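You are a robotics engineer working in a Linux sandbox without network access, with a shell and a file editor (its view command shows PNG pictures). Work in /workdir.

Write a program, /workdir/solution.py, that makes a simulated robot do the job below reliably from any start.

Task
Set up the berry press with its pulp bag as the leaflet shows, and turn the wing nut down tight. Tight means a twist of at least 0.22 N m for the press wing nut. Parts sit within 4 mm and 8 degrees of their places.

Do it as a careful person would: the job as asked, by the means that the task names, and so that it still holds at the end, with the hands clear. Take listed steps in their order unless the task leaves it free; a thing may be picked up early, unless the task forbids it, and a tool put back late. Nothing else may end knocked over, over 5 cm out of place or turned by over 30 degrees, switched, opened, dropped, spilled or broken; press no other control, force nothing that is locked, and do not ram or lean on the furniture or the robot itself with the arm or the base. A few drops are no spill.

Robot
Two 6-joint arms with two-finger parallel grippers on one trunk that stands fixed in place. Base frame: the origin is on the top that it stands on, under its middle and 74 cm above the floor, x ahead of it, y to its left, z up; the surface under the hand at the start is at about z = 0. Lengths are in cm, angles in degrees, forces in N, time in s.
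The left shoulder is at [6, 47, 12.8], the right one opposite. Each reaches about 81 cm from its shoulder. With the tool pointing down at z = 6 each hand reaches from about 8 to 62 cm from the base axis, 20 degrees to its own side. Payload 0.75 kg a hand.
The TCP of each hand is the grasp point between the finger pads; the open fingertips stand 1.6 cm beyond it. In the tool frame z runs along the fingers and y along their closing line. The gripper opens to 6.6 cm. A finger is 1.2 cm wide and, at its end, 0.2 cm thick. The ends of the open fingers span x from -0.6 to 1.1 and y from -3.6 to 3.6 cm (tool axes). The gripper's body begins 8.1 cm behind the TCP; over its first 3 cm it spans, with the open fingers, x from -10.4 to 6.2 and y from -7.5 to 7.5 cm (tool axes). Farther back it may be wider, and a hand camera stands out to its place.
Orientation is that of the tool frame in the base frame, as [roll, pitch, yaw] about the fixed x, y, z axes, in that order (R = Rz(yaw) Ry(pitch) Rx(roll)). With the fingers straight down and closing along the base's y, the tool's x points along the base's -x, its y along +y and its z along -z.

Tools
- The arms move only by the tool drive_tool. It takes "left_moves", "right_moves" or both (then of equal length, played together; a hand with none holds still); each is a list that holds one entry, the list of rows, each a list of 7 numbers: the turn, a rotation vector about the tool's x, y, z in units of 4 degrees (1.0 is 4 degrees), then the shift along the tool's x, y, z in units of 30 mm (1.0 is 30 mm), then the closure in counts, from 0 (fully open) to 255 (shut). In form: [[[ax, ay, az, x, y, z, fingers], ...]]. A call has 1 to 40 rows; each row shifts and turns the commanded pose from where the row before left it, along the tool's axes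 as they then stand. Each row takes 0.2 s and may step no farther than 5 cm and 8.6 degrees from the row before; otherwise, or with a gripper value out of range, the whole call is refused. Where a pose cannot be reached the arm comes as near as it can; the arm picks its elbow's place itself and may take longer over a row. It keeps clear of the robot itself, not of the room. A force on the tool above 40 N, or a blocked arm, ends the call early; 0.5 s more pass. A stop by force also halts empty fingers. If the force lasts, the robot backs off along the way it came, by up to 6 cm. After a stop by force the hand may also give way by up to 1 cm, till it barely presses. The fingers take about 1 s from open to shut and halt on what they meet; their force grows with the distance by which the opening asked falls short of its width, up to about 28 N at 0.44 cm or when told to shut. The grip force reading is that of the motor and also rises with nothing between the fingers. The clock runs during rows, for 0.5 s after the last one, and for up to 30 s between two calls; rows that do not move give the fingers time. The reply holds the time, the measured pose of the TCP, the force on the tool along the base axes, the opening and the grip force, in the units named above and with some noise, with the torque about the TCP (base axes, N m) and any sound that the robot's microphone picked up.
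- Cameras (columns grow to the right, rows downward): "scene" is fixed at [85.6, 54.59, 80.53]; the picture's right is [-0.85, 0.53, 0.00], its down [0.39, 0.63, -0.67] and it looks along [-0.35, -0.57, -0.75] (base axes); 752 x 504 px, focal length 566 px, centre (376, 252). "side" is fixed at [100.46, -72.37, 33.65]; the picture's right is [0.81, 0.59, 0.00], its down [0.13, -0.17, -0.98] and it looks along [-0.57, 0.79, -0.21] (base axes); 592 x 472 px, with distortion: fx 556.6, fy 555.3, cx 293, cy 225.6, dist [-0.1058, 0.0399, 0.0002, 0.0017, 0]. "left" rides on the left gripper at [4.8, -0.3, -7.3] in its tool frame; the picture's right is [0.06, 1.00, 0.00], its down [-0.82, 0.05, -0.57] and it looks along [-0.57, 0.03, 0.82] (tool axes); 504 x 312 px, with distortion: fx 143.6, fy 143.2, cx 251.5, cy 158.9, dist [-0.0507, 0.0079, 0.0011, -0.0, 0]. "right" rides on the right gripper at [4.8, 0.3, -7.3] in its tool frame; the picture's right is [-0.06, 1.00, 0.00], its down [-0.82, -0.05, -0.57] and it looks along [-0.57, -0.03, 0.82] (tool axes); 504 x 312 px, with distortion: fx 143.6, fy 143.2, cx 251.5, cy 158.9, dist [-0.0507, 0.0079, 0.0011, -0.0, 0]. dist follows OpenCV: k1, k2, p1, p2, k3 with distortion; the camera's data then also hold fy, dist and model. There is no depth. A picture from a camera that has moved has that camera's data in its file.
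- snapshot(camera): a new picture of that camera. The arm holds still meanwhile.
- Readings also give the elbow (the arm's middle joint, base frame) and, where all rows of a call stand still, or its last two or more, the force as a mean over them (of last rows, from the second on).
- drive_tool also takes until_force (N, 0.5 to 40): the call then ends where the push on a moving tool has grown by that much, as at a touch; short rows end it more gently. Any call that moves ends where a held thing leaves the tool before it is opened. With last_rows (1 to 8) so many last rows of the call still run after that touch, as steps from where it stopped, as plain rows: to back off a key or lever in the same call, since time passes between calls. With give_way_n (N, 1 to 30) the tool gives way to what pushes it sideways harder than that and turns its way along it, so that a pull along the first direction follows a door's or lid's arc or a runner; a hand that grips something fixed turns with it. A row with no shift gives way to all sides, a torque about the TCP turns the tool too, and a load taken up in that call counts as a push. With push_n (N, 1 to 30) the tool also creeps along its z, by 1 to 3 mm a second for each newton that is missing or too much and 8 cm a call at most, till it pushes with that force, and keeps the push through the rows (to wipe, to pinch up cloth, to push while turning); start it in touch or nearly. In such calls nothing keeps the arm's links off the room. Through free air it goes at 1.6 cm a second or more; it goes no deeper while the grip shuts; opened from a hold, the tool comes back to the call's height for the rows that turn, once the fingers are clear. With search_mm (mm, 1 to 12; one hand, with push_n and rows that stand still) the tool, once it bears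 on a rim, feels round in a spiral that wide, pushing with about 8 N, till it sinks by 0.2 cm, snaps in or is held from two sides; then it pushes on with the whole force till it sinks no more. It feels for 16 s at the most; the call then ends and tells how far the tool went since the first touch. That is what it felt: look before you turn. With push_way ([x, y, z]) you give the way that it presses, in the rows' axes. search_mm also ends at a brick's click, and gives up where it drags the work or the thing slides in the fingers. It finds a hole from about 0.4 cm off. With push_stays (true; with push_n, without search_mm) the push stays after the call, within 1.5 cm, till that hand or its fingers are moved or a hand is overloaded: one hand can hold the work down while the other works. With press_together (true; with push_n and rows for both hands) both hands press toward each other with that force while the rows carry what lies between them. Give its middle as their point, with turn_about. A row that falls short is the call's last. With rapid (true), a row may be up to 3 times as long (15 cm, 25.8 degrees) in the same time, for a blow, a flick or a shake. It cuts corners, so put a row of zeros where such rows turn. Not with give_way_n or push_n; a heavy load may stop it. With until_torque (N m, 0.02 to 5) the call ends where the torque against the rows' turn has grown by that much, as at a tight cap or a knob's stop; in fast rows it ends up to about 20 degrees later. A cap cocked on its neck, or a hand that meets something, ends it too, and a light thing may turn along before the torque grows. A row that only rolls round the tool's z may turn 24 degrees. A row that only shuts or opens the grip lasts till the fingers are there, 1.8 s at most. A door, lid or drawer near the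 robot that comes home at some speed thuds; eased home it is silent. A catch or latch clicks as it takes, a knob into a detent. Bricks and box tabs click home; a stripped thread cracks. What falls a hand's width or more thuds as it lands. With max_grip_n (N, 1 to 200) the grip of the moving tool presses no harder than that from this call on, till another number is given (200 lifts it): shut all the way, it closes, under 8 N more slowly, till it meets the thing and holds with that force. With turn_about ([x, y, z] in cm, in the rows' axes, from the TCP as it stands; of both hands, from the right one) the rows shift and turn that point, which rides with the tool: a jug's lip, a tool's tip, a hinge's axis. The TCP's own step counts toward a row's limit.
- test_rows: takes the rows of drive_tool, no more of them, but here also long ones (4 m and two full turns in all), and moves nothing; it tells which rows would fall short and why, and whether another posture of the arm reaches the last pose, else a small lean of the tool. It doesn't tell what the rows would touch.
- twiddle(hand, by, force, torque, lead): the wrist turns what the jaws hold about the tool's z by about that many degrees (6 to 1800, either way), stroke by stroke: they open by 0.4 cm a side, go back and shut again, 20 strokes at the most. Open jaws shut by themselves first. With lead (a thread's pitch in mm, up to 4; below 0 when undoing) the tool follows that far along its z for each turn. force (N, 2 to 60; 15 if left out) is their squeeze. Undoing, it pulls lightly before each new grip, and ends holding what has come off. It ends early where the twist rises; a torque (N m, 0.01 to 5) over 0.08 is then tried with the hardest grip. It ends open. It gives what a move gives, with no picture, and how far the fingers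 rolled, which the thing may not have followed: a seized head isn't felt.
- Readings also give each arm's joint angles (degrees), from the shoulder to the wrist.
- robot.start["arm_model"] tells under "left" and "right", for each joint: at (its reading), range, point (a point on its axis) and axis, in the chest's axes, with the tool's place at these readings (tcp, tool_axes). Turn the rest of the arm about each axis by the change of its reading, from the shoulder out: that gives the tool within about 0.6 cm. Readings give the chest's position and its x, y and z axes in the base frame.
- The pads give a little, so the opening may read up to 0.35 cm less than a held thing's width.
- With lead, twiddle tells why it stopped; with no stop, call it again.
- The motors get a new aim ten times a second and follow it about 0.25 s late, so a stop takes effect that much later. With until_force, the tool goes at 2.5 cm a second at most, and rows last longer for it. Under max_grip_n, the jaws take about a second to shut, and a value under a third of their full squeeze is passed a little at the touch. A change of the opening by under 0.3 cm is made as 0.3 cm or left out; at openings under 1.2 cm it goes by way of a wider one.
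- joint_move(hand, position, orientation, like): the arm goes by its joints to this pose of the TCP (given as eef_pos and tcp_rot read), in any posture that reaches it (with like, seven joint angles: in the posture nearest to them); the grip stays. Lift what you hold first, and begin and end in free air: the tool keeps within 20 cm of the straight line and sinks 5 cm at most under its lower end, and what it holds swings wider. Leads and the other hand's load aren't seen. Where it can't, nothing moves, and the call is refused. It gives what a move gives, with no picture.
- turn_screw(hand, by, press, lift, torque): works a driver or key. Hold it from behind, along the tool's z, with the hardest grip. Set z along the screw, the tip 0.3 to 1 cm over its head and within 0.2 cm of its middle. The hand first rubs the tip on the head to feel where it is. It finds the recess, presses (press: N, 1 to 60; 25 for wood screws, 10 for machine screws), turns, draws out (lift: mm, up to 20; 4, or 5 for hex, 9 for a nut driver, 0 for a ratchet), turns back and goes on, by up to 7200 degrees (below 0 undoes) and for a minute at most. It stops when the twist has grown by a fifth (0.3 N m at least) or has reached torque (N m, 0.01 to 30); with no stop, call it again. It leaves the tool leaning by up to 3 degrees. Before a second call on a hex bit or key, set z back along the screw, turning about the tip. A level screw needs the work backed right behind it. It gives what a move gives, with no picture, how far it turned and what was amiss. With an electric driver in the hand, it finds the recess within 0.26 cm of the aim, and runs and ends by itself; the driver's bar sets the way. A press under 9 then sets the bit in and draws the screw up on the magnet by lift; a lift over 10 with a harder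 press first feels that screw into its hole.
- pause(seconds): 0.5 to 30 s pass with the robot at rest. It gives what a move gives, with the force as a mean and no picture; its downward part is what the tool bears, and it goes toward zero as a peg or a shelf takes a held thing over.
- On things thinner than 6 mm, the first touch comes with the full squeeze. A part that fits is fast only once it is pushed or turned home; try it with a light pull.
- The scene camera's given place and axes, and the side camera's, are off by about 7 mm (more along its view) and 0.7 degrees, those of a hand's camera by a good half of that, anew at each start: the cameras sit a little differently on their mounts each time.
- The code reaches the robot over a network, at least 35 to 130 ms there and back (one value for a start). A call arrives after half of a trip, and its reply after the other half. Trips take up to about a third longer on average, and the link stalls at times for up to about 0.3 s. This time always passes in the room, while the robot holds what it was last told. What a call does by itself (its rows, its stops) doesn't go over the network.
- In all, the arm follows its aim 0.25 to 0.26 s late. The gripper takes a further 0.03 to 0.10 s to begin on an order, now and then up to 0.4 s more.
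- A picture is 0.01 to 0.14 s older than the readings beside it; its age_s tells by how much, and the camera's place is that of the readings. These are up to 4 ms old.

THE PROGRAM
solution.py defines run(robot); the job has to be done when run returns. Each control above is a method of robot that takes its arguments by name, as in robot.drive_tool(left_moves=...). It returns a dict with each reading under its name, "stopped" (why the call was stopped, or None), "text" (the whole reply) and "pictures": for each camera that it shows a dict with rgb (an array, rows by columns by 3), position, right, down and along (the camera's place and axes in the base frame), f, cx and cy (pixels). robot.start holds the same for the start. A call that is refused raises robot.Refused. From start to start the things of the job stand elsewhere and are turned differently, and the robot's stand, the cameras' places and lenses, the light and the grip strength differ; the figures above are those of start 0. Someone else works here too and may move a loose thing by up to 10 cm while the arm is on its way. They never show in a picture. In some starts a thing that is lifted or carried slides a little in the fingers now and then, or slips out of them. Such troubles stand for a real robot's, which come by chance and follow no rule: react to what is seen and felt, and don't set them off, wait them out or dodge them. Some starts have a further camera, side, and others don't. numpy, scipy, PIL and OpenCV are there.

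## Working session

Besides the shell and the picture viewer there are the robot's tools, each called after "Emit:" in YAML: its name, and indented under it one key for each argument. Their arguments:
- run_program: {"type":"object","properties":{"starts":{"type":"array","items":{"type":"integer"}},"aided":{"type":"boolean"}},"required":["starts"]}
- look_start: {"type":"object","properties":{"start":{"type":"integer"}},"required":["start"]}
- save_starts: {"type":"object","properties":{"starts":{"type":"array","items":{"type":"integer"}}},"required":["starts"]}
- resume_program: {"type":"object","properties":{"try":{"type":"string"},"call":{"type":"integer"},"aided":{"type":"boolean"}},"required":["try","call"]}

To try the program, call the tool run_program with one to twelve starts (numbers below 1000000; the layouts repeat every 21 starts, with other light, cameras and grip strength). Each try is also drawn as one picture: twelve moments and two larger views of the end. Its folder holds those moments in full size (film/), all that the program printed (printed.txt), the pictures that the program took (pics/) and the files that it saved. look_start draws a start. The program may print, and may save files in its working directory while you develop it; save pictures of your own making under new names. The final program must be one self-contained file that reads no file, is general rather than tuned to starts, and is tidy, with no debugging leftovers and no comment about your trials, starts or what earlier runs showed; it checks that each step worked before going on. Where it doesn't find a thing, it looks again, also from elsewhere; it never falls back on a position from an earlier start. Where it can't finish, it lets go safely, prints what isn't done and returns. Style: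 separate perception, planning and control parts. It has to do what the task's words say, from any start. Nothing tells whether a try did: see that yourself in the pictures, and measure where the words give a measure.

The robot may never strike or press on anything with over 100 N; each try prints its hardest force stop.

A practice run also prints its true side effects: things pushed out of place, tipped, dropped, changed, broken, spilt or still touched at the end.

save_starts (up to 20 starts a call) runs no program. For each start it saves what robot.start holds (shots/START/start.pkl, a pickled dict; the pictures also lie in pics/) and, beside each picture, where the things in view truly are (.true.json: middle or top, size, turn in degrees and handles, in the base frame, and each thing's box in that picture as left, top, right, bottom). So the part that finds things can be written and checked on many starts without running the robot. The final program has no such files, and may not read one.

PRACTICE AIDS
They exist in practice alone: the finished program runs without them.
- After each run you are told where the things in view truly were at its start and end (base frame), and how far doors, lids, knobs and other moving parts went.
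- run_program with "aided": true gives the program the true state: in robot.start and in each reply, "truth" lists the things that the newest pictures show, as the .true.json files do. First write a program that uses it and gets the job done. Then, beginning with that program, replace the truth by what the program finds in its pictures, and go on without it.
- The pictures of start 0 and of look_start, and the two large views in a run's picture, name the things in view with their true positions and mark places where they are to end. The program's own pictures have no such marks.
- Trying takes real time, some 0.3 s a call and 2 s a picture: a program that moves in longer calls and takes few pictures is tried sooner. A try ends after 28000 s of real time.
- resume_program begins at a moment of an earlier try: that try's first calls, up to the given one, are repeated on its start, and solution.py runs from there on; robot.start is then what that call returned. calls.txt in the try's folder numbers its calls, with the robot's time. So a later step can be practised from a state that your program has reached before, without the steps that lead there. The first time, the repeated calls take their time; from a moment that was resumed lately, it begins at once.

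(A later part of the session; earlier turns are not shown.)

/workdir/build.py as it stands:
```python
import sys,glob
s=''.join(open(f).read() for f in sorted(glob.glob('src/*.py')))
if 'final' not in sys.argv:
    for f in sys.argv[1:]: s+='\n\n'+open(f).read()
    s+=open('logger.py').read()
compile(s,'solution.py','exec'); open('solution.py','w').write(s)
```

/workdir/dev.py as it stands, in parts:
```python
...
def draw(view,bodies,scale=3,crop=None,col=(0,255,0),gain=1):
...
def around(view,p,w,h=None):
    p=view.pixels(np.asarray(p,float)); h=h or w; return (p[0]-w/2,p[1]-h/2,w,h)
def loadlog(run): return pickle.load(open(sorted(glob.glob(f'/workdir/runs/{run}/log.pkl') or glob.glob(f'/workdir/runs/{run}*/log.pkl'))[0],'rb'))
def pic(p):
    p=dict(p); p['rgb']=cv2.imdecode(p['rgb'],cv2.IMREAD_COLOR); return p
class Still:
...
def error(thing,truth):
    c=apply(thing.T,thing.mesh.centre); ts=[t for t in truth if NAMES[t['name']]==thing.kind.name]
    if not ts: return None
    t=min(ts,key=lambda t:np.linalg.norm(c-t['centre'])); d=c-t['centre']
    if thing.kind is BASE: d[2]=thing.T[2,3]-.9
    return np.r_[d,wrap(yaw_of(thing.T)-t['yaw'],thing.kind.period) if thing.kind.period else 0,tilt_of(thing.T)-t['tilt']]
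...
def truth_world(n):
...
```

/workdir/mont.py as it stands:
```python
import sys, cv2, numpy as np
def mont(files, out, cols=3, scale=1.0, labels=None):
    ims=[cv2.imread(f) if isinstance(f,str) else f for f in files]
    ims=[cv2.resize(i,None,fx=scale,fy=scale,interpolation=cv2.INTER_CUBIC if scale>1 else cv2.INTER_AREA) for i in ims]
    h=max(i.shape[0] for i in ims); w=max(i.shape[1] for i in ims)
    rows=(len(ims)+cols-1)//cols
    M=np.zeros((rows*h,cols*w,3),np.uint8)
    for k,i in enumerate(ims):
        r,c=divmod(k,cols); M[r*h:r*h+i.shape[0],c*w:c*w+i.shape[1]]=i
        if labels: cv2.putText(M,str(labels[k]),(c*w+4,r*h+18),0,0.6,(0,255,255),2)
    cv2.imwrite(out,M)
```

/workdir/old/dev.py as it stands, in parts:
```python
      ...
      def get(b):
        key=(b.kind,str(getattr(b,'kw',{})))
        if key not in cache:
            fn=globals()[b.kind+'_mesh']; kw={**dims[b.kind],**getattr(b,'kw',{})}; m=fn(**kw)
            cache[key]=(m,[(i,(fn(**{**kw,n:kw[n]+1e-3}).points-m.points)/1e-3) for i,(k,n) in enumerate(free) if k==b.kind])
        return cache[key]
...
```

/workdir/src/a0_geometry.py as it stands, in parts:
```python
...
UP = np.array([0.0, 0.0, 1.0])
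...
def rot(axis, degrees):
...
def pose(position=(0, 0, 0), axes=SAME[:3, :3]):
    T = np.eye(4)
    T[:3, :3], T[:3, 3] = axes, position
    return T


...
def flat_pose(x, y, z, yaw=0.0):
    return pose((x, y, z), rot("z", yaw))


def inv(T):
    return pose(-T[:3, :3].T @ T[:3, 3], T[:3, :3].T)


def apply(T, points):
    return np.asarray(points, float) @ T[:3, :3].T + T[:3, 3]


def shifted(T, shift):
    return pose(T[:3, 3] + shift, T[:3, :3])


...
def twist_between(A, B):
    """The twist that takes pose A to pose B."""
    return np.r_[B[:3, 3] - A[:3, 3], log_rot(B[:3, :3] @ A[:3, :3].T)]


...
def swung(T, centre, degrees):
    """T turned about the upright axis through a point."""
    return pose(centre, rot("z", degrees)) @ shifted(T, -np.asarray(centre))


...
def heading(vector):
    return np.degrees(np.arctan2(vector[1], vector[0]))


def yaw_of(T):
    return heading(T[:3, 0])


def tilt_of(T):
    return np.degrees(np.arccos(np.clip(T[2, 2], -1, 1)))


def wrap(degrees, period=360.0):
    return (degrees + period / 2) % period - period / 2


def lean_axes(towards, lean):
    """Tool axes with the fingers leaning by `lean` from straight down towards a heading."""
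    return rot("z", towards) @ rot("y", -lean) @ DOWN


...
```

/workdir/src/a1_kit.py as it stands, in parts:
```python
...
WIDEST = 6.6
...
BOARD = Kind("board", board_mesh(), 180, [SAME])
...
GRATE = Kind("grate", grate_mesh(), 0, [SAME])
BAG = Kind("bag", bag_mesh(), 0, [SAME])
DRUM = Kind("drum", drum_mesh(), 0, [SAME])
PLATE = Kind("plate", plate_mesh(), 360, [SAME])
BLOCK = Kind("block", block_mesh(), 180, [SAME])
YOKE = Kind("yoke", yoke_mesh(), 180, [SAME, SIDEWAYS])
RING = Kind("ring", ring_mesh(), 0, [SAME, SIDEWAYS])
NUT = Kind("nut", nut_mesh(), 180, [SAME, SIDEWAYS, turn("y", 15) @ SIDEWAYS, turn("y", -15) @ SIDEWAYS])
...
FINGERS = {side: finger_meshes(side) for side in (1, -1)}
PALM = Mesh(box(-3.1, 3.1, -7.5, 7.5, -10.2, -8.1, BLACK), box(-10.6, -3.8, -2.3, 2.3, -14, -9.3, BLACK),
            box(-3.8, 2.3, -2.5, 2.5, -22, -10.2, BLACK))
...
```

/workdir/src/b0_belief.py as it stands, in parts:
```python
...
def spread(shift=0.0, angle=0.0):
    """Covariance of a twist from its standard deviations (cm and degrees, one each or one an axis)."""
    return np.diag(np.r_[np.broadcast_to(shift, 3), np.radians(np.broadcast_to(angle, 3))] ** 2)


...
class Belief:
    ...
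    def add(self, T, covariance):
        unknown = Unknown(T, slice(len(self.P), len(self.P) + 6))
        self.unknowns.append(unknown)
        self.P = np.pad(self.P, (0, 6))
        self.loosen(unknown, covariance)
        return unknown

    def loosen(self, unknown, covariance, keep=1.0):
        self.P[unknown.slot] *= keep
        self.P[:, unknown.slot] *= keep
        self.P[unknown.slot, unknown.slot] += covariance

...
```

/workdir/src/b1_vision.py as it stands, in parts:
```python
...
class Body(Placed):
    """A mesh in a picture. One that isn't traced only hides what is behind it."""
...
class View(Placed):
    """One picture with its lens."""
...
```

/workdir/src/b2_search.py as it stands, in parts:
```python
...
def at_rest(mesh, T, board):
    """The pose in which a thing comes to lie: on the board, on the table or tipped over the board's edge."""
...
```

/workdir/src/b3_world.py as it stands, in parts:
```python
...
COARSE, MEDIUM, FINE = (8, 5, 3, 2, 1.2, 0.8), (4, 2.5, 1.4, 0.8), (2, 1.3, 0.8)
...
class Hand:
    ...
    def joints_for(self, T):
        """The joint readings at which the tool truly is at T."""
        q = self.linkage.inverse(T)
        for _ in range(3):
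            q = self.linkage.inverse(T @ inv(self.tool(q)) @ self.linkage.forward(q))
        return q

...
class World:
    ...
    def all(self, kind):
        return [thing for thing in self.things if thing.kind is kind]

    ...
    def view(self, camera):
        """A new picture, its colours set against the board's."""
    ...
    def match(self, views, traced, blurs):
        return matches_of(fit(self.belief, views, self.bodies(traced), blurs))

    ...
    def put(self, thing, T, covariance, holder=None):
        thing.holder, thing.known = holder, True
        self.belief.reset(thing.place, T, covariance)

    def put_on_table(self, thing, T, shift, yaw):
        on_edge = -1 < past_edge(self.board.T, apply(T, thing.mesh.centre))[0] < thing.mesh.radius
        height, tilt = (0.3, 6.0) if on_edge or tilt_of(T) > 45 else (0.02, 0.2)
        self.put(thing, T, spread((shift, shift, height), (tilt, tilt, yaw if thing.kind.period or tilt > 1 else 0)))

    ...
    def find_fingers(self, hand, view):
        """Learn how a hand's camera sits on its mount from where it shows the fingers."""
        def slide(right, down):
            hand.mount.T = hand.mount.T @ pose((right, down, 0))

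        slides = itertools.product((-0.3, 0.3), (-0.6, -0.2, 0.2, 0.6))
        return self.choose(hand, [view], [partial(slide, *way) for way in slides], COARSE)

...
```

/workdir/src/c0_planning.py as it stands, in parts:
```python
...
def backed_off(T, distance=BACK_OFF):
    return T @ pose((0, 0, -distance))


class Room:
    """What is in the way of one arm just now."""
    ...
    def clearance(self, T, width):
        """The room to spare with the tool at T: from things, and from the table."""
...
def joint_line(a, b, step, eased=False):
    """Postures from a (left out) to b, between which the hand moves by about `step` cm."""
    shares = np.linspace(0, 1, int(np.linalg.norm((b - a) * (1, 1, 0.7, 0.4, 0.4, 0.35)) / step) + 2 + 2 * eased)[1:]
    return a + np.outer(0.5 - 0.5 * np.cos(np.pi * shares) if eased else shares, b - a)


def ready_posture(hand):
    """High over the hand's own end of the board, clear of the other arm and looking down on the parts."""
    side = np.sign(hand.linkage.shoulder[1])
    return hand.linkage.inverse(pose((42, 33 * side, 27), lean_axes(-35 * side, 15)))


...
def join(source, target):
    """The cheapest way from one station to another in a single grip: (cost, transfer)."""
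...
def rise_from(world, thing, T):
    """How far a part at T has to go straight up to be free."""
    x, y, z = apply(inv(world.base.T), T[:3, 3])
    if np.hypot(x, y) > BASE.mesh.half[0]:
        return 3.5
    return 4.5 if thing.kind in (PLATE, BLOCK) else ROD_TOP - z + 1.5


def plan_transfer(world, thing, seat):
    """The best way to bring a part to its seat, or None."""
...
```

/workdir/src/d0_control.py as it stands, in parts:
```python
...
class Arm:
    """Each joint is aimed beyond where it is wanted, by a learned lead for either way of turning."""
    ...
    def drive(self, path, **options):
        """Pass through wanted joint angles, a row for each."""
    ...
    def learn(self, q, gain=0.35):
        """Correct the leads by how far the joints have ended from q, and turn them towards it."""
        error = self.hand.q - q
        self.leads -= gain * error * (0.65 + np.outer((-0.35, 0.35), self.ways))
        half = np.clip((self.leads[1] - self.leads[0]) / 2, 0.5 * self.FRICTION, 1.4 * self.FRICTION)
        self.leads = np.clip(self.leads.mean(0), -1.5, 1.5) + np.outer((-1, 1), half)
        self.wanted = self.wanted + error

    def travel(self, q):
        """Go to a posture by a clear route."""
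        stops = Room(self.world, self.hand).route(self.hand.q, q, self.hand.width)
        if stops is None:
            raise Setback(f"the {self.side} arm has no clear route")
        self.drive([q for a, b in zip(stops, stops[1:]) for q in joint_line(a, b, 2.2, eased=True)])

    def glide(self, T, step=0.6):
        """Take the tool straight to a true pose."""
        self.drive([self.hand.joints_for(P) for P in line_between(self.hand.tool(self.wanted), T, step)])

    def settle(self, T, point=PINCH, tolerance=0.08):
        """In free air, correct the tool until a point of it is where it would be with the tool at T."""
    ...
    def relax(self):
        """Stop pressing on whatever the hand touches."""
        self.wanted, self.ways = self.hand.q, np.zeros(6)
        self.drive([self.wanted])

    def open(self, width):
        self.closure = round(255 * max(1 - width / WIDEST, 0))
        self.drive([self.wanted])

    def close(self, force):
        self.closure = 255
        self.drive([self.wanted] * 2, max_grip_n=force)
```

View /workdir/tmp/a.png

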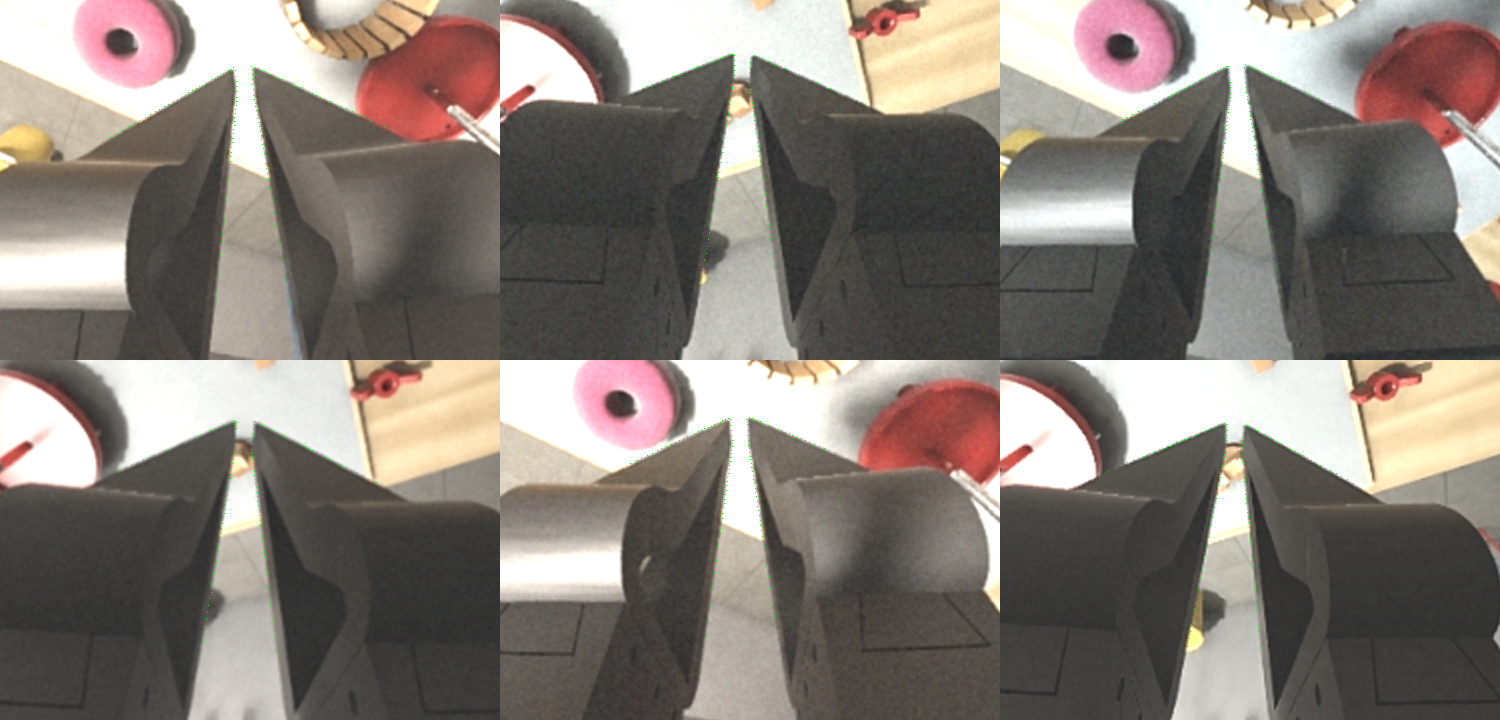

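```bash
cd /workdir && cat > src/e0_task.py <<'E'


# =============================================================================
# Task: the leaflet's steps
# =============================================================================

SEATS = [(GRATE, flat_pose(0, 0, 2.8)), (BAG, flat_pose(0, 0, 3.33)), (DRUM, flat_pose(0, 0, 2.8)),
         (PLATE, flat_pose(0, 0, 7.33)), (PLATE, flat_pose(0, 0, 7.33, 180)),
         (BLOCK, flat_pose(-2.1, 0, 9.9)), (BLOCK, flat_pose(2.1, 0, 9.9)),
         (YOKE, flat_pose(0, 0, 11.9)), (RING, flat_pose(0, 0, 14.35)), (NUT, flat_pose(0, 0, 15.35))]


class Job:
    def __init__(self, robot):
        self.world = World(robot)
        self.arms = {hand: Arm(robot, self.world, side) for side, hand in self.world.hands.items()}

    def calibrate(self):
        world = self.world
        for arm in self.arms.values():
            hand = arm.hand
            arm.drive(joint_line(hand.q, ready_posture(hand), 2.2, eased=True))
            world.find_fingers(hand, world.view(arm.side))
            for width in (1.5, 4.0, WIDEST):
                arm.open(width)
                world.match([world.view(arm.side)], [hand], MEDIUM)

    def look(self, arm, blurs=FINE):
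        return self.world.look(arm.side, *self.world.stands, blurs=blurs)

    def pick(self, thing, transfer):
        world, arm, grip = self.world, self.arms[transfer.hand], transfer.grip
        hand, tool = arm.hand, inv(thing.T) @ transfer.source @ grip.tool
        arm.open(grip.opening)
        arm.travel(hand.joints_for(backed_off(thing.T @ tool)))
        self.look(arm, MEDIUM)
        arm.glide(backed_off(thing.T @ tool, 2.0))
        arm.settle(backed_off(thing.T @ tool, 2.0), tolerance=0.15)
        world.look(arm.side)
        arm.glide(thing.T @ tool, 0.4)
        arm.settle(thing.T @ tool, tolerance=0.1)
        arm.close(FORCE.get(thing.kind.name, 200))
        world.put(thing, inv(hand.tool()) @ thing.T, spread(0.2, 3), hand)
        world.look(arm.side, blurs=MEDIUM)
        arm.glide(shifted(hand.tool(), rise_from(world, thing, transfer.source) * UP))
        world.belief.loosen(thing.place, spread(0.2, 4))
        self.look(arm, COARSE)

    def tool_for(self, thing, seat, planned):
        T = seat @ inv(thing.place.T)
        spin = np.degrees(twist_between(T, planned)[5])
        return swung(T, seat[:3, 3], spin - wrap(spin, thing.kind.period) if thing.kind.period else spin)

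    def place(self, thing, transfer, seat):
        world, arm, grip = self.world, self.arms[transfer.hand], transfer.grip
        hand, planned = arm.hand, transfer.target @ grip.tool
        rise = rise_from(world, thing, transfer.target)

        def goal(height):
            return shifted(self.tool_for(thing, self.press() @ seat, planned), height * UP)

        def height():
            return thing.T[2, 3] - (self.press() @ seat)[2, 3]

        arm.travel(hand.joints_for(goal(rise)))
        world.belief.loosen(thing.place, spread(0.1, 2))
        self.look(arm, MEDIUM)
        arm.settle(goal(rise - 0.7), thing.place.T[:3, 3], 0.1)
        self.look(arm)
        arm.settle(goal(rise - 1.1), thing.place.T[:3, 3], 0.05)
        want, stuck = rise - 1.1, 0
        while stuck < 12:
            want = max(want - (0.25 if height() > rise - 2.3 or height() < 0.9 else 0.7), height() - 0.7)
            before = height()
            if height() > rise - 2 or thing.kind in (BAG, DRUM, PLATE, BLOCK):
                arm.learn(hand.joints_for(goal(height())))
            arm.glide(goal(want), 0.4)
            stuck = stuck + 1 if before - height() < 0.05 else 0
            if stuck >= 2 and height() < 0.3:
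                break
        world.belief.loosen(thing.place, spread(0.2, 3))
        self.look(arm, MEDIUM)
        arm.relax()
        arm.open(grip.opening)
        world.put(thing, thing.T, spread(0.2, 2))
        arm.glide(backed_off(hand.tool()))
        self.look(arm, MEDIUM)

    def press(self):
        return flat_pose(*self.world.base.T[:3, 3], yaw_of(self.world.board.T))
E
cat > logger.py <<'E'


class Logged:
    """Development only: records every call and reply."""
    def __init__(s,robot):
        s._r=robot; s.start=robot.start; s.Refused=robot.Refused; s._log=[]; s.n=-1; s.truth=[]; s._add('start',{},robot.start)
    def _add(s,name,k,r):
        d={a:b for a,b in r.items() if a not in('pictures','text')}; s.n+=1; d['n']=s.n
        if r.get('stopped') or 'sound' in str(r.get('text')) or 'hear' in str(r.get('text')): d['text']=r['text']
        if r.get('truth'): s.truth=r['truth']
        if name not in('snapshot','start'): d.pop('truth',None)
        d['pictures']={c:{a:(b if a!='rgb' else cv2.imencode('.jpg',b,[cv2.IMWRITE_JPEG_QUALITY,90,cv2.IMWRITE_JPEG_SAMPLING_FACTOR,cv2.IMWRITE_JPEG_SAMPLING_FACTOR_444])[1]) for a,b in p.items()} for c,p in r.get('pictures',{}).items()}
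        s._log.append((name,k,d))
    def note(s,tag,**k): s._log.append(('note',tag,dict(k,n=s.n)))
    def __getattr__(s,name):
        def call(**k):
            r=getattr(s._r,name)(**k); s._add(name,k,r); return r
        return call
    def save(s):
        import pickle
        pickle.dump(s._log,open('log.pkl','wb'))
_run=run; _print=print; LOG=[None]
def print(*a):
    t=' '.join(str(x) for x in a); _print(f'[{LOG[0].n}]',t); LOG[0].note('print',text=t)
def say(*a): LOG[0].note('print',text=' '.join(str(x) for x in a))
def _hook(cls,name,after=None,before=None):
    f=getattr(cls,name)
    def g(self,*a,**k):
        if before: before(self,*a,**k)
        r=f(self,*a,**k)
        if after: after(self,r,*a,**k)
        return r
    setattr(cls,name,g)
def _view(w,v,camera): v.n=LOG[0].n; v.camera=camera
def _update(w,m,views,*a,**k):
    LOG[0].note('look',views=[(v.n,v.camera,v.T) for v in views],things=[(t.T,t.known,t.holder and t.holder.side,m.get(t)) for t in w.things],hands={s:(h.tool(),h.width) for s,h in w.hands.items()})
def _drive(a,r,*x,**k):
    LOG[0].note('drive',side=a.side,want=a.hand.tool(a.wanted),tool=a.hand.tool(),leads=a.leads.copy(),held=[t.T for t in a.world.things if t.holder is a.hand])
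_hook(World,'view',_view); _hook(World,'update',_update); _hook(Arm,'drive',_drive)
for _n in [n for n in vars(Job) if n in ('pick','place','survey','recover','screw','restage','release','lower','tighten')]:
    _hook(Job,_n,before=lambda s,*a,_n=_n,**k: say(_n,*[x.kind.name for x in a if isinstance(x,Thing)]))
def run(robot):
    np.set_printoptions(precision=2,suppress=True,linewidth=190,legacy='1.25')
    LOG[0]=robot=Logged(robot)
    try: _run(robot)
    finally: robot.save()
E
cat > exlib.py <<'E'
NAMES={'berry press base':'base','drain grate':'grate','berry pulp bag':'bag','slatted press drum':'drum','half-round press plate':'plate','press block':'block','press yoke':'yoke','thrust ring':'ring','press wing nut':'nut','leaflet':'leaflet','project board':'board'}
def true_survey(job,robot):
    w=job.world; v=w.view('scene'); truth=robot.truth; used=set()
    for t in w.things:
        for k,u in enumerate(truth):
            if NAMES[u['name']]==t.kind.name and k not in used:
                used.add(k); R=rot('z',u['yaw']); T=pose(np.array(u['centre'])-R@t.mesh.centre,R)
                if t is w.board: T[2,3]=.9; w.put(t,T,spread((2,2,0),(0,0,2)))
                elif t is w.leaflet: w.put(t,w.board.T@pose((0,16.4,0)),spread((1,1,0),(0,0,2)))
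                elif T[2,3]>3: w.put(t,T,spread(.3,2))
                else: w.put_on_table(t,at_rest(t.mesh,T,w.board.T),1.5,8)
                break
    w.look(*w.stands,blurs=COARSE); w.look('left',blurs=COARSE); w.look('right',blurs=COARSE)
def do(job,thing,seat):
    w=job.world; c,tr=plan_transfer(w,thing,job.press()@seat)
    if tr is None: print('no plan',thing.kind.name); return False
    T=tr.target@tr.grip.tool; print(thing.kind.name,tr.hand.side,f'cost {c:.1f} {(180-tilt_of(T))*(1 if T[2,0]<.01 else -1):.0f}/{heading(T[:3,2]):.0f}')
    job.pick(thing,tr); job.place(thing,tr,seat); print('  at',apply(inv(job.press()@seat),thing.T[:3,3]),round(tilt_of(thing.T),1))
    job.arms[tr.hand].travel(ready_posture(tr.hand)); return True
E
cat > ex6.py <<'E'
FORCE={'bag':8}
def run(robot):
    job=Job(robot); job.calibrate(); true_survey(job,robot); w=job.world
    for kind,seat in SEATS[:3]:
        if not do(job,w.all(kind)[0],seat): break
E
cat > tl.py <<'E'
"""tl.py run from to : timeline"""
from dev import *
L=loadlog(sys.argv[1]); a,b=(int(sys.argv[2]),int(sys.argv[3])) if len(sys.argv)>3 else (0,0); opt=sys.argv[4] if len(sys.argv)>4 else ''
KINDS=[t.kind for t in World(Still(0)).things]; truth=[]
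class TT:
    def __init__(s,k,T): s.kind,s.mesh,s.T=k,k.mesh,T
for i,(name,k,d) in enumerate(L):
    if name!='note':
        if 'left_force' in d: last=d
        if d.get('truth') and (name=='start' or k['camera']=='scene'): truth=d['truth']
        if 'text' in d and (not b or a<=d['n']<=b): print(d['n'],'  >>',[l for l in d['text'].split('\n') if not l.startswith(('left','right','chest','time'))])
        continue
    if k=='print' and (not b or a<=d['n']<=b): print(d['n'],'#',d['text'])
    if not a<=d['n']<=b: continue
    if k=='drive':
        s=d['side']; e=apply(d['tool'],PINCH)-apply(d['want'],PINCH)
        print(d['n'],s[0],apply(d['tool'],PINCH) if not d['held'] else d['held'][0][:3,3],'lag',e,'F',np.round(last[s+'_force']).astype(int),'w',last[s+'_gripper_width'],*(['M',last[s+'_moment'],np.degrees(twist_between(d['want'],d['tool'])[3:])] if 'M' in opt else []))
    if k=='look':
        o=''
        for kind,(T,known,holder,m) in zip(KINDS,d['things']):
            if known and (holder or kind.name in opt): o+=f" {kind.name} {m and round(m,2)} {T[:3,3]} tilt {tilt_of(T):.1f}"+(f" err {error(TT(kind,T),truth)}" if truth and any(v[1]=='scene' for v in d['views']) else '')
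        print(d['n'],'LOOK',[v[1] for v in d['views']],o)
E
cat > show.py <<'E'
"""show.py run n,n,n [scale] [size]: overlays for the snapshots with these call numbers (n or n:camera = the next look from n on)"""
from dev import *
L=loadlog(sys.argv[1]); sc=float(sys.argv[3]) if len(sys.argv)>3 else 2; size=int(sys.argv[4]) if len(sys.argv)>4 else 240
KINDS=[t.kind for t in World(Still(0)).things]; calls={d['n']:d for name,k,d in L if name!='note'}; ims=[]; labels=[]
for a in sys.argv[2].split(','):
    n,_,cam=a.partition(':'); side='left'
    for name,k,d in L:
        if k=='drive': side=d['side']
        vs=[v for v in d['views'] if v[0]>=int(n) and (not cam or v[1].startswith(cam) or cam=='h' and v[1] in('left','right'))] if k=='look' else []
        if vs: break
    if not vs: continue
    n,c,T=vs[0]; v=View(pic(calls[n]['pictures'][c]),[T]); B=[Body(kind.mesh,[t[0]],kind is not BOARD) for kind,t in zip(KINDS,d['things']) if t[1]]
    for H,wd in d['hands'].values(): B+=[Body(PALM,[H],False)]+[Body(m,[H@pose((0,s*wd/2,0))],False) for s in (1,-1) for m in FINGERS[s]]
    if size==0: ims.append(draw(v,B,sc))
    elif c in d['hands']: ims.append(draw(v,B,sc,(252-size/2,max(0,120-size/2),size,size),gain=1.2))
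    else: ims.append(draw(v,B,sc*1.5,around(v,d['hands'][side][0][:3,3]-2*UP,size/1.5),gain=1.2))
    labels.append(f'{n} {c}')
mont(ims,'tmp/a.png',max(1,min(len(ims),int(1600/ims[0].shape[1]))),1.0,labels)
E
python build.py exlib.py ex6.py
```

```text
(no output)
```

Emit:
run_program:
  starts: [2]
  aided: true

```text
start 2: the program crashed; ended at 166 s after 165 calls; force stops 0; side effects: press pulp is still touched; picture: runs/011_start2/film.png
truly, at the start (base frame, cm): berry press base middle [39.8, -0.5, 9.3], turned 84.0 degrees; drain grate middle [51.9, -13.4, 2.2], turned 84.0 degrees; berry pulp bag middle [48.4, -35.5, 2.9], turned -170.0 degrees; slatted press drum middle [34.0, -21.0, 4.4], turned 84.0 degrees; half-round press plate middle [34.6, 17.2, 2.5], turned 84.0 degrees; press block middle [40.7, 25.8, 1.9], turned 86.0 degrees; half-round press plate middle [45.2, 34.6, 2.3], turned -102.0 degrees; press block middle [58.0, 20.3, 1.9], turned 90.0 degrees; press yoke middle [46.8, 17.0, 2.2], turned -101.0 degrees; thrust ring middle [58.7, -1.0, 1.4], turned -81.0 degrees; press wing nut middle [56.2, 33.7, 1.8], turned -76.0 degrees; leaflet middle [18.0, 2.0, 14.2], turned 84.0 degrees; project board middle [34.3, 0.1, 0.5], turned 84.0 degrees
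truly, at the end (base frame, cm): berry press base middle [38.9, -2.2, 9.3], turned 83.0 degrees; drain grate middle [38.8, -2.3, 7.4], turned 79.0 degrees; berry pulp bag middle [38.7, -2.6, 10.0], turned 0.0 degrees; slatted press drum middle [34.0, -21.0, 4.4], turned 84.0 degrees; half-round press plate middle [34.6, 17.2, 2.5], turned 84.0 degrees; press block middle [40.7, 25.8, 1.9], turned 86.0 degrees; half-round press plate middle [45.2, 34.6, 2.3], turned -102.0 degrees; press block middle [58.0, 20.3, 1.9], turned 90.0 degrees; press yoke middle [46.8, 17.0, 2.2], turned -101.0 degrees; thrust ring middle [58.7, -1.0, 1.4], turned -81.0 degrees; press wing nut middle [56.2, 33.7, 1.8], turned -76.0 degrees; project board middle [34.3, 0.1, 0.5], turned 84.0 degrees; leaflet middle [18.0, 2.0, 14.2], turned 84.0 degrees
[23] grate right cost 0.6 45/108
[88]   at [-0.02 -0.03  0.01] 0.6
[89] bag right cost 1.1 34/72
[165]   at [0.12 0.02 0.11] 1.0
Traceback (most recent call last):
  File "solution.py", line 1480, in run
    try: _run(robot)
         ~~~~^^^^^^^
  File "solution.py", line 1435, in run
    if not do(job,w.all(kind)[0],seat): break
           ~~^^^^^^^^^^^^^^^^^^^^^^^^^
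  File "solution.py", line 1428, in do
    job.arms[tr.hand].travel(ready_posture(tr.hand)); return True
    ~~~~~~~~~~~~~~~~~~~~~~~~^^^^^^^^^^^^^^^^^^^^^^^^
  File "solution.py", line 1290, in travel
    raise Setback(f"the {self.side} arm has no clear route")
<run_path>.Setback: the right arm has no clear route
```

```bash
cd /workdir && export OMP_NUM_THREADS=1; python tl.py 011 23 165 base | cut -c1-200; python show.py 011 33:h,47:h,80:h,103:h,108:h,108:si,155:h,155:si,162:si 2 250
```

```text
23 LOOK ['right']  base 0.57 [39.82 -0.65  0.89] tilt 0.1
23 # grate right cost 0.6 45/108
23 # pick grate
24 r [ 41.89 -33.06  26.12] lag [-0.08  0.09  0.1 ] F [-2 -2 -2] w 4.15
25 r [ 53.11 -16.45   5.78] lag [0.11 0.14 0.08] F [-14  -4   2] w 4.15
28 LOOK ['right', 'scene', 'side']  base 0.74 [39.77 -0.73  0.88] tilt 0.1 err [-0.01 -0.24 -0.02  0.    0.12]
29 r [ 52.47 -14.99   3.92] lag [ 0.08 -0.   -0.01] F [2 0 4] w 4.15
30 LOOK ['right']  base 0.68 [39.77 -0.71  0.88] tilt 0.1
31 r [ 52.02 -13.65   2.56] lag [ 0.05 -0.04  0.03] F [ 0 -1  3] w 4.15
32 r [ 51.95 -13.69   2.4 ] lag [-0.02 -0.07 -0.13] F [-5 -2  4] w 2.28
33 LOOK ['right']  base 0.67 [39.77 -0.75  0.88] tilt 0.1 grate 0.24 [ 52.03 -13.6    0.93] tilt 0.2
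34 r [ 52.1  -13.66   4.16] lag [ 0.08 -0.05 -0.27] F [ 3  1 -6] w 2.28
37 LOOK ['right', 'scene', 'side']  base 0.74 [39.78 -0.73  0.88] tilt 0.1 err [ 0.   -0.24 -0.02  0.    0.12] grate 0.38 [ 52.04 -13.64   4.25] tilt 0.3 err [ 0.04 -0.15  0.03  0.    0.32]
37 # place grate
38 r [39.84 -0.62 18.94] lag [ 0.07  0.12 -0.22] F [16 12  3] w 2.28
41 LOOK ['right', 'scene', 'side']  base 0.72 [39.8  -0.67  0.89] tilt 0.1 err [ 0.01 -0.18 -0.01  0.    0.08] grate 0.3 [39.82 -0.58 19.04] tilt 0.5 err [ 0.02 -0.07  0.02  0.   -0.51]
42 r [39.8  -0.69 18.36] lag [-0.01 -0.02 -0.11] F [14 11  2] w 2.28
45 LOOK ['right', 'scene', 'side']  base 0.72 [39.79 -0.68  0.89] tilt 0.1 err [-0.01 -0.19 -0.01  0.    0.07] grate 0.3 [39.81 -0.74 18.35] tilt 0.3 err [ 0.01 -0.14  0.03  0.   -0.69]
46 r [39.82 -0.68 18.39] lag [ 0.02 -0.01  0.31] F [5 3 3] w 2.28
47 r [39.72 -0.56 17.92] lag [-0.06  0.12 -0.15] F [0 1 3] w 2.28
48 r [39.71 -0.73 17.77] lag [-0.07 -0.04 -0.3 ] F [ 7  8 -1] w 2.28
49 r [39.78 -0.65 17.95] lag [-0.01  0.04 -0.12] F [ 5  6 -3] w 2.28
50 r [39.78 -0.62 18.03] lag [-0.01  0.06 -0.05] F [ 6  6 -2] w 2.28
51 r [39.78 -0.68 17.79] lag [-0.02 -0.01 -0.04] F [12 12  2] w 2.28
52 r [39.79 -0.72 17.82] lag [-0.01 -0.04  0.24] F [-2 -1  2] w 2.28
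53 r [39.85 -0.69 17.37] lag [ 0.06 -0.01  0.05] F [0 0 2] w 2.28
54 r [39.85 -0.68 17.03] lag [ 0.07  0.   -0.05] F [1 0 0] w 2.28
55 r [39.88 -0.65 16.92] lag [0.09 0.03 0.09] F [3 3 3] w 2.28
56 r [39.87 -0.67 16.74] lag [0.08 0.01 0.16] F [-1  0  3] w 2.28
57 r [39.81 -0.66 16.03] lag [ 0.03  0.02 -0.  ] F [1 0 3] w 2.28
58 r [39.77 -0.66 15.34] lag [-0.02  0.02  0.01] F [0 0 4] w 2.28
59 r [39.8  -0.67 14.67] lag [0.02 0.01 0.03] F [0 1 2] w 2.28
60 r [39.74 -0.7  13.96] lag [-0.05 -0.02 -0.01] F [1 1 3] w 2.28
61 r [39.77 -0.71 13.1 ] lag [-0.02 -0.03 -0.17] F [2 2 3] w 2.28
62 r [39.77 -0.71 12.5 ] lag [-0.01 -0.04 -0.06] F [2 2 3] w 2.28
63 r [39.77 -0.73 11.88] lag [-0.02 -0.05  0.02] F [1 0 3] w 2.28
64 r [39.82 -0.7  11.15] lag [ 0.03 -0.02 -0.03] F [1 2 3] w 2.28
65 r [39.78 -0.7  10.44] lag [-0.01 -0.03 -0.04] F [1 0 3] w 2.28
66 r [39.76 -0.69  9.79] lag [-0.02 -0.02  0.01] F [1 0 3] w 2.28
67 r [39.75 -0.7   9.11] lag [-0.04 -0.03  0.02] F [1 1 3] w 2.28
68 r [39.74 -0.71  8.41] lag [-0.04 -0.04  0.  ] F [1 1 4] w 2.28
69 r [39.75 -0.7   7.7 ] lag [-0.04 -0.02 -0.01] F [0 1 4] w 2.28
70 r [39.8  -0.73  6.99] lag [ 0.02 -0.05 -0.02] F [-1  0  2] w 2.28
71 r [39.83 -0.73  6.38] lag [ 0.05 -0.04  0.07] F [1 2 3] w 2.28
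72 r [39.85 -0.73  5.61] lag [ 0.07 -0.05 -0.07] F [2 1 3] w 2.28
73 r [39.82 -0.75  5.12] lag [ 0.04 -0.07  0.13] F [1 2 3] w 2.28
74 r [39.82 -0.74  4.58] lag [ 0.04 -0.07  0.16] F [1 2 3] w 2.28
75 r [39.81 -0.74  4.27] lag [ 0.02 -0.06  0.1 ] F [2 2 4] w 2.28
76 r [39.82 -0.74  4.06] lag [ 0.03 -0.06  0.14] F [1 2 4] w 2.28
77 r [39.8  -0.72  3.75] lag [ 0.02 -0.04  0.08] F [-2 -1  3] w 2.28
78 r [39.84 -0.68  3.73] lag [ 0.05 -0.    0.31] F [-1 -2  5] w 2.28
79 r [39.86 -0.64  3.72] lag [0.07 0.03 0.55] F [1 0 6] w 2.28
82 LOOK ['right', 'scene', 'side']  base 0.63 [39.75 -0.66  0.89] tilt 0.0 err [-0.05 -0.16 -0.01  0.    0.04] grate 0.21 [39.78 -0.68  3.71] tilt 0.4 err [-0.02 -0.19 -0.02  0.    0.41]
83 r [39.78 -0.71  3.72] lag [ 0.   -0.02  0.01] F [-1 -1 -2] w 2.28
84 r [39.77 -0.68  3.75] lag [-0.01  0.01  0.04] F [ 4  2 -1] w 4.18
85 r [40.64 -3.83  8.35] lag [-0.12 -0.06 -0.03] F [10  8 -3] w 4.18
88 LOOK ['right', 'scene', 'side']  base 0.65 [39.74 -0.66  0.89] tilt 0.1 err [-0.07 -0.16 -0.01  0.    0.06]
88 #   at [-0.02 -0.03  0.01] 0.6
89 r [ 41.63 -33.31  26.35] lag [-0.2  -0.1   0.32] F [9 3 5] w 4.18
89 # bag right cost 1.1 34/72
89 # pick bag
90 r [ 41.54 -33.41  26.32] lag [-0.28 -0.2   0.29] F [-5 -2 -4] w 4.78
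91 r [ 49.01 -30.24   6.67] lag [-0.11 -0.15  0.18] F [-8 -6  2] w 4.78
94 LOOK ['right', 'scene', 'side']  base 0.8 [39.77 -0.63  0.89] tilt 0.1 err [-0.04 -0.14 -0.01  0.    0.07]
95 r [ 48.88 -31.58   4.47] lag [-0.13 -0.12  0.03] F [14  7 -3] w 4.78
96 r [ 48.95 -31.51   4.42] lag [-0.05 -0.05 -0.02] F [-4 -2 -1] w 4.78
97 LOOK ['right']  base None [39.77 -0.63  0.89] tilt 0.1
98 r [ 48.69 -32.46   2.93] lag [-0.16  0.11  0.13] F [12  8 -2] w 4.78
99 r [ 48.72 -32.45   2.92] lag [-0.14  0.12  0.13] F [-2  0  3] w 4.75
100 r [ 48.8  -32.46   2.93] lag [-0.06  0.11  0.14] F [-12  -5   4] w 4.75
101 r [ 48.87 -32.44   2.92] lag [0.02 0.13 0.13] F [3 4 6] w 4.75
102 r [ 48.87 -32.45   2.92] lag [0.01 0.12 0.13] F [-7 -1  5] w 4.75
103 r [ 48.87 -32.45   2.92] lag [0.02 0.12 0.13] F [8 8 8] w 4.75
104 r [ 48.87 -32.45   2.91] lag [0.02 0.12 0.12] F [-2  2  9] w 4.75
105 r [ 48.87 -32.45   2.92] lag [0.02 0.12 0.13] F [-2  1  7] w 4.7
106 LOOK ['right']  base None [39.77 -0.63  0.89] tilt 0.1 bag 0.41 [ 48.38 -35.35   0.92] tilt 3.1
107 r [ 48.2  -35.5    3.88] lag [-0.15 -0.17 -0.55] F [ 1  2 -9] w 4.63
110 LOOK ['right', 'scene', 'side']  base 0.79 [39.78 -0.62  0.89] tilt 0.1 err [-0.04 -0.13 -0.01  0.    0.08] bag 0.44 [ 48.46 -35.69   3.77] tilt 2.8 err [-0.04  0.01  0.06  0.    1.77]
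110 # place bag
112 r [40.02 -0.81 18.59] lag [ 0.26 -0.12 -0.59] F [2 1 2] w 4.63
115 LOOK ['right', 'scene', 'side']  base 0.73 [39.8  -0.57  0.89] tilt 0.1 err [-0.01 -0.08 -0.01  0.    0.09] bag 0.58 [40.09 -0.73 18.45] tilt 2.0 err [ 0.02 -0.07  0.05  0.   -0.96]
116 r [39.85 -0.56 18.02] lag [ 0.05  0.02 -0.43] F [10 11 -1] w 4.63
117 r [39.8  -0.55 18.07] lag [ 0.02  0.04 -0.4 ] F [ 7  9 -4] w 4.63
118 r [39.74 -0.5  18.37] lag [-0.05  0.07 -0.11] F [ 9 12 -1] w 4.63
121 LOOK ['right', 'scene', 'side']  base 0.73 [39.79 -0.55  0.89] tilt 0.1 err [-0.02 -0.07 -0.01  0.    0.1 ] bag 0.56 [39.74 -0.52 18.35] tilt 0.1 err [ 0.04 -0.02  0.05  0.   -0.91]
122 r [39.81 -0.61 17.99] lag [ 0.02 -0.07 -0.12] F [7 9 0] w 4.63
123 r [39.87 -0.75 17.97] lag [ 0.08 -0.19 -0.12] F [-8 -7 -6] w 4.63
124 r [39.84 -0.76 17.86] lag [ 0.05 -0.19 -0.21] F [-6 -9 -6] w 4.63
125 r [39.82 -0.61 17.85] lag [ 0.04 -0.05 -0.23] F [-8 -8 -6] w 4.63
126 r [39.88 -0.58 18.06] lag [ 0.09 -0.03 -0.02] F [ 0 -2 -7] w 4.63
127 r [39.92 -0.57 18.13] lag [ 0.13 -0.02  0.03] F [12 11  0] w 4.63
128 r [39.92 -0.55 18.12] lag [0.13 0.   0.02] F [ 9 10 -1] w 4.63
129 r [39.92 -0.55 18.12] lag [0.13 0.   0.02] F [10 10 -2] w 4.63
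130 r [39.8  -0.57 18.15] lag [ 0.01 -0.02  0.05] F [11 10 -1] w 4.63
131 r [39.78 -0.62 17.85] lag [-0.01 -0.06  0.01] F [7 6 1] w 4.63
132 r [39.71 -0.53 17.57] lag [-0.07  0.02 -0.02] F [1 0 2] w 4.63
133 r [39.7  -0.53 17.23] lag [-0.07  0.02 -0.11] F [ 0 -1  2] w 4.63
134 r [39.83 -0.44 17.02] lag [ 0.04  0.11 -0.07] F [1 0 2] w 4.63
135 r [39.73 -0.56 16.6 ] lag [-0.05  0.01 -0.23] F [ 8  9 -1] w 4.63
136 r [39.77 -0.56 16.03] lag [-0.02 -0.01 -0.12] F [2 2 1] w 4.63
137 r [39.76 -0.57 15.3 ] lag [-0.04 -0.02 -0.15] F [-1  0  2] w 4.63
138 r [39.75 -0.63 14.47] lag [-0.03 -0.06 -0.25] F [-3 -3 -2] w 4.63
139 r [39.86 -0.65 13.9 ] lag [ 0.05 -0.09 -0.14] F [1 1 2] w 4.63
140 r [39.84 -0.6  13.18] lag [ 0.04 -0.04 -0.16] F [0 1 3] w 4.63
141 r [39.89 -0.59 12.51] lag [ 0.09 -0.03 -0.14] F [1 0 2] w 4.63
142 r [39.84 -0.66 11.86] lag [ 0.03 -0.11 -0.09] F [0 0 2] w 4.63
143 r [39.8  -0.68 11.09] lag [-0.   -0.12 -0.15] F [1 1 2] w 4.63
144 r [39.66 -0.5  10.37] lag [-0.11  0.04 -0.18] F [0 0 2] w 4.63
145 r [39.71 -0.41  9.72] lag [-0.06  0.13 -0.13] F [0 0 2] w 4.63
146 r [39.83 -0.56  9.05] lag [ 0.04  0.01 -0.08] F [ 1 -1  1] w 4.63
147 r [39.83 -0.63  8.23] lag [ 0.04 -0.06 -0.19] F [0 0 3] w 4.63
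148 r [39.78 -0.52  7.63] lag [-0.01  0.04 -0.11] F [0 2 2] w 4.63
149 r [39.72 -0.53  6.97] lag [-0.06  0.03 -0.08] F [0 1 3] w 4.63
150 r [39.72 -0.59  6.2 ] lag [-0.06 -0.04 -0.14] F [1 0 2] w 4.63
151 r [39.93 -0.61  5.55] lag [ 0.12 -0.04 -0.09] F [1 0 2] w 4.63
152 r [39.87 -0.69  4.74] lag [ 0.06 -0.12 -0.2 ] F [1 0 2] w 4.63
153 r [39.82 -0.61  4.49] lag [ 0.02 -0.05 -0.19] F [ 0 -1  1] w 4.63
154 r [39.74 -0.53  4.36] lag [-0.06  0.02 -0.09] F [0 2 3] w 4.63
155 r [39.78 -0.47  4.35] lag [-0.01  0.07  0.13] F [-2 -3  4] w 4.63
156 r [39.78 -0.44  4.3 ] lag [-0.01  0.1   0.33] F [-7 -8  4] w 4.63
159 LOOK ['right', 'scene', 'side']  base 0.73 [39.79 -0.55  0.89] tilt 0.1 err [-0.02 -0.07 -0.01  0.    0.09] bag 0.56 [39.74 -0.47  4.3 ] tilt 0.8 err [ 0.02 -0.08 -0.    0.    0.82]
160 r [39.79 -0.4   4.36] lag [0.03 0.06 0.05] F [ 4  6 -2] w 4.63
161 r [39.78 -0.44  4.33] lag [0.03 0.03 0.02] F [1 0 0] w 4.63
162 r [37.7  -5.78 10.01] lag [-0.22  0.43  0.12] F [11 13 -8] w 4.63
165 LOOK ['right', 'scene', 'side']  base 0.2 [39.79 -0.56  0.89] tilt 0.1 err [ 0.88  1.63 -0.01  0.    0.09]
165 #   at [0.12 0.02 0.11] 1.0
```

View /workdir/tmp/a.png

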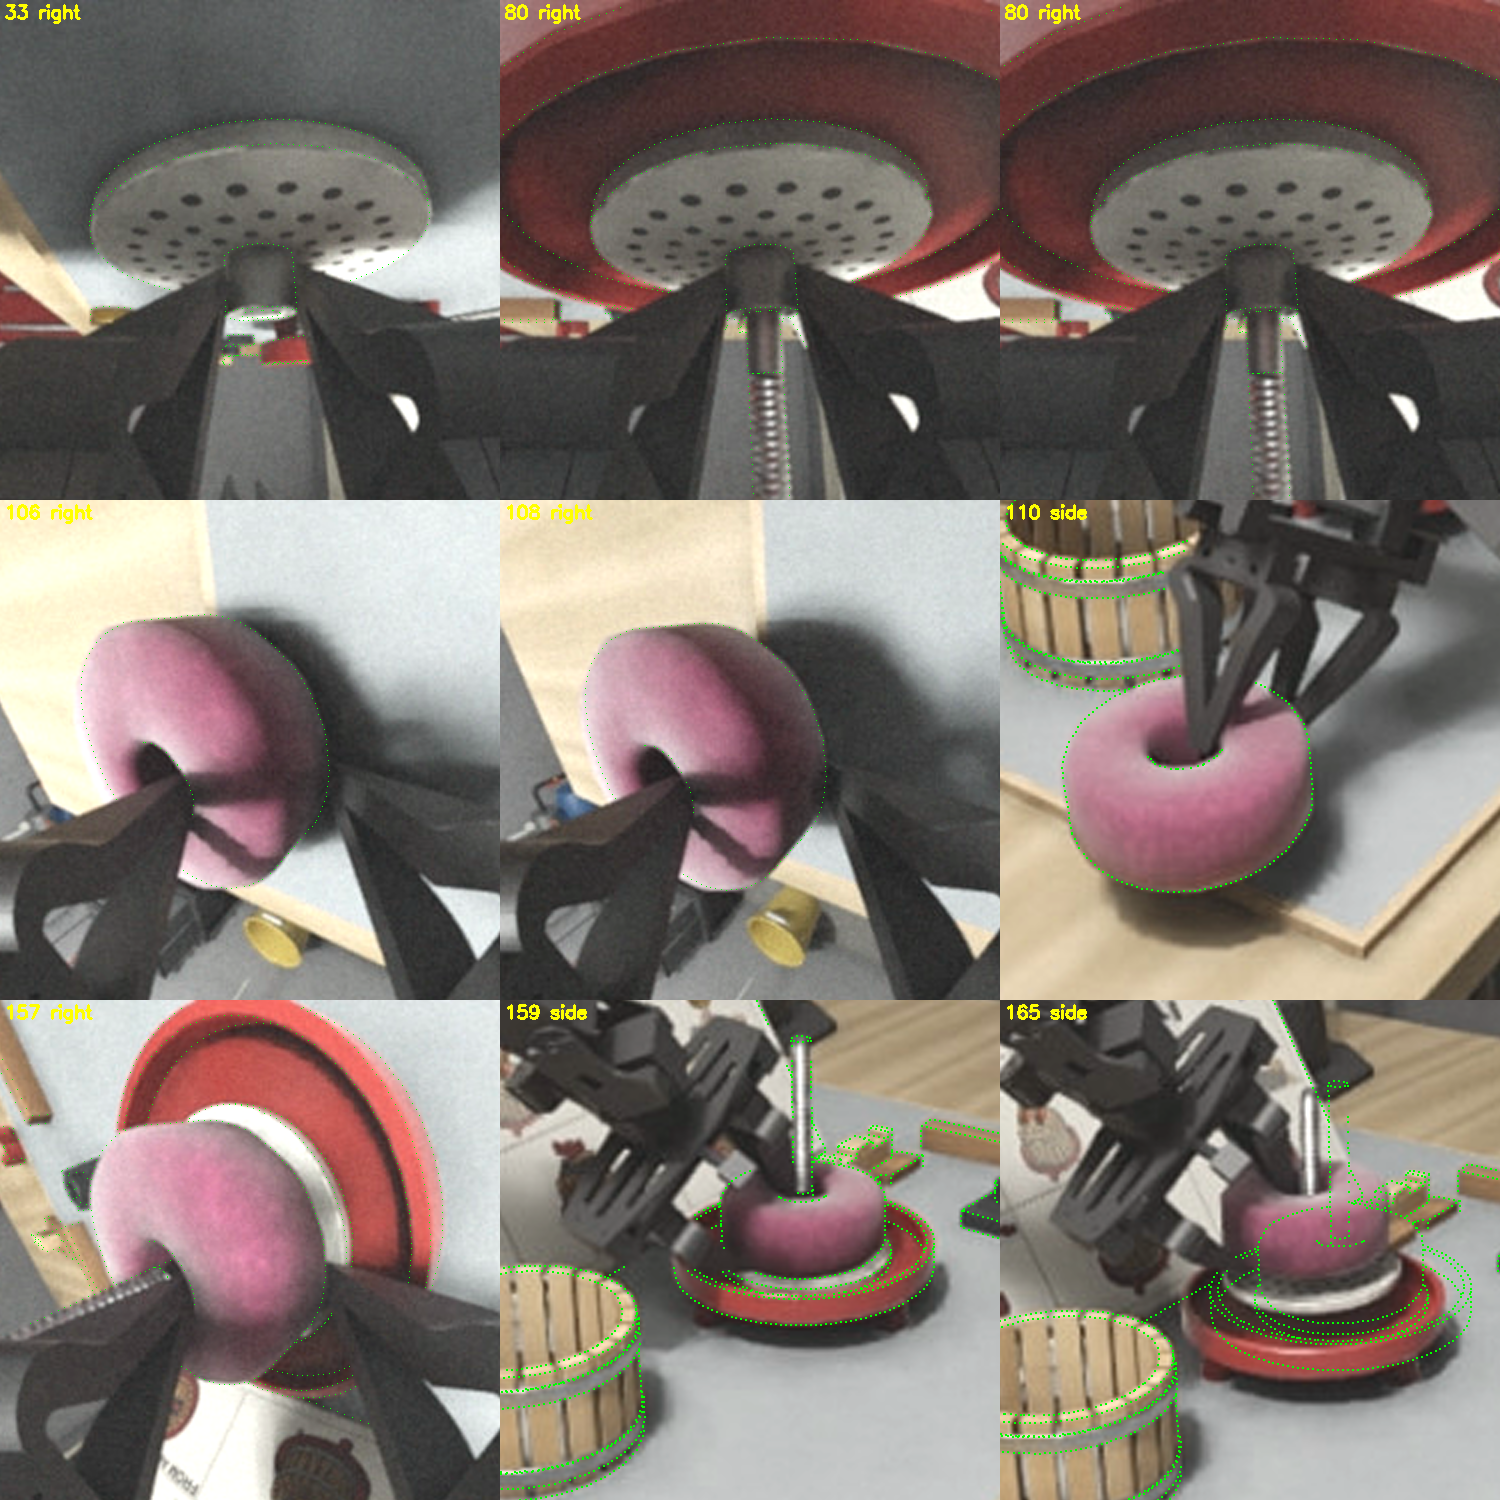

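```bash
cd /workdir && export OMP_NUM_THREADS=1; python - <<'E'
from dev import *
L=loadlog('011')
for name,k,d in L:
    if k=='look' and d['n'] in (106,110,121,159):
        H,wd=d['hands']['right']; G=inv(d['things'][3][0])@H
        f=lambda p:np.r_[np.hypot(*apply(G,p)[:2]),apply(G,p)[2]]
        print(d['n'],180-tilt_of(G),'pinch',f(PINCH),'tips',f((.3,wd/2,1.6)),f((.3,-wd/2,1.6)))
w,steps=truth_world(2); steps[0][0].place.T=steps[0][1]; t,s=steps[1]; room=Room(w,w.hands['right'],t)
for lean in (30,34,38,42):
  for op in (4.65,5.2,5.5):
    G=pose((3.0,0,2.1),lean_axes(180,lean)@rot('z',90))@pose(-PINCH); T=flat_pose(*s[:3,3],-120)@G
    print(lean,op,np.round(room.clearance(T,op),2),apply(G,[(.3,op/2,1.6),(.3,-op/2,1.6)])[:,::2].ravel())
E
```

```text
106 36.7255230166877 pinch [3.   1.88] tips [4.61 0.12] [0.84 2.92]
110 36.77551156281086 pinch [3.12 1.95] tips [4.71 0.2 ] [1.01 2.98]
121 38.15904783912475 pinch [3.25 2.11] tips [4.79 0.32] [1.15 3.18]
159 38.15341956499162 pinch [3.22 2.09] tips [4.76 0.31] [1.13 3.17]
30 4.65 [0.02 3.73] [0.76 2.87 4.79 0.55]
30 5.2 [-0.19  3.61] [0.52 3.01 5.03 0.41]
30 5.5 [-0.32  3.53] [0.39 3.09 5.16 0.34]
34 4.65 [0.09 3.6 ] [0.82 3.03 4.68 0.43]
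34 5.2 [-0.12  3.46] [0.59 3.18 4.9  0.27]
34 5.5 [-0.24  3.38] [0.47 3.26 5.03 0.19]
38 4.65 [0.05 3.48] [0.89 3.18 4.56 0.31]
38 5.2 [-0.03  3.33] [0.67 3.35 4.77 0.14]
38 5.5 [-0.15  3.23] [0.56 3.44 4.89 0.05]
42 4.65 [-0.36  3.37] [0.97 3.32 4.43 0.21]
42 5.2 [-0.36  3.2 ] [0.77 3.51 4.63 0.03]
42 5.5 [-0.36  3.1 ] [ 0.66  3.61  4.74 -0.07]
```

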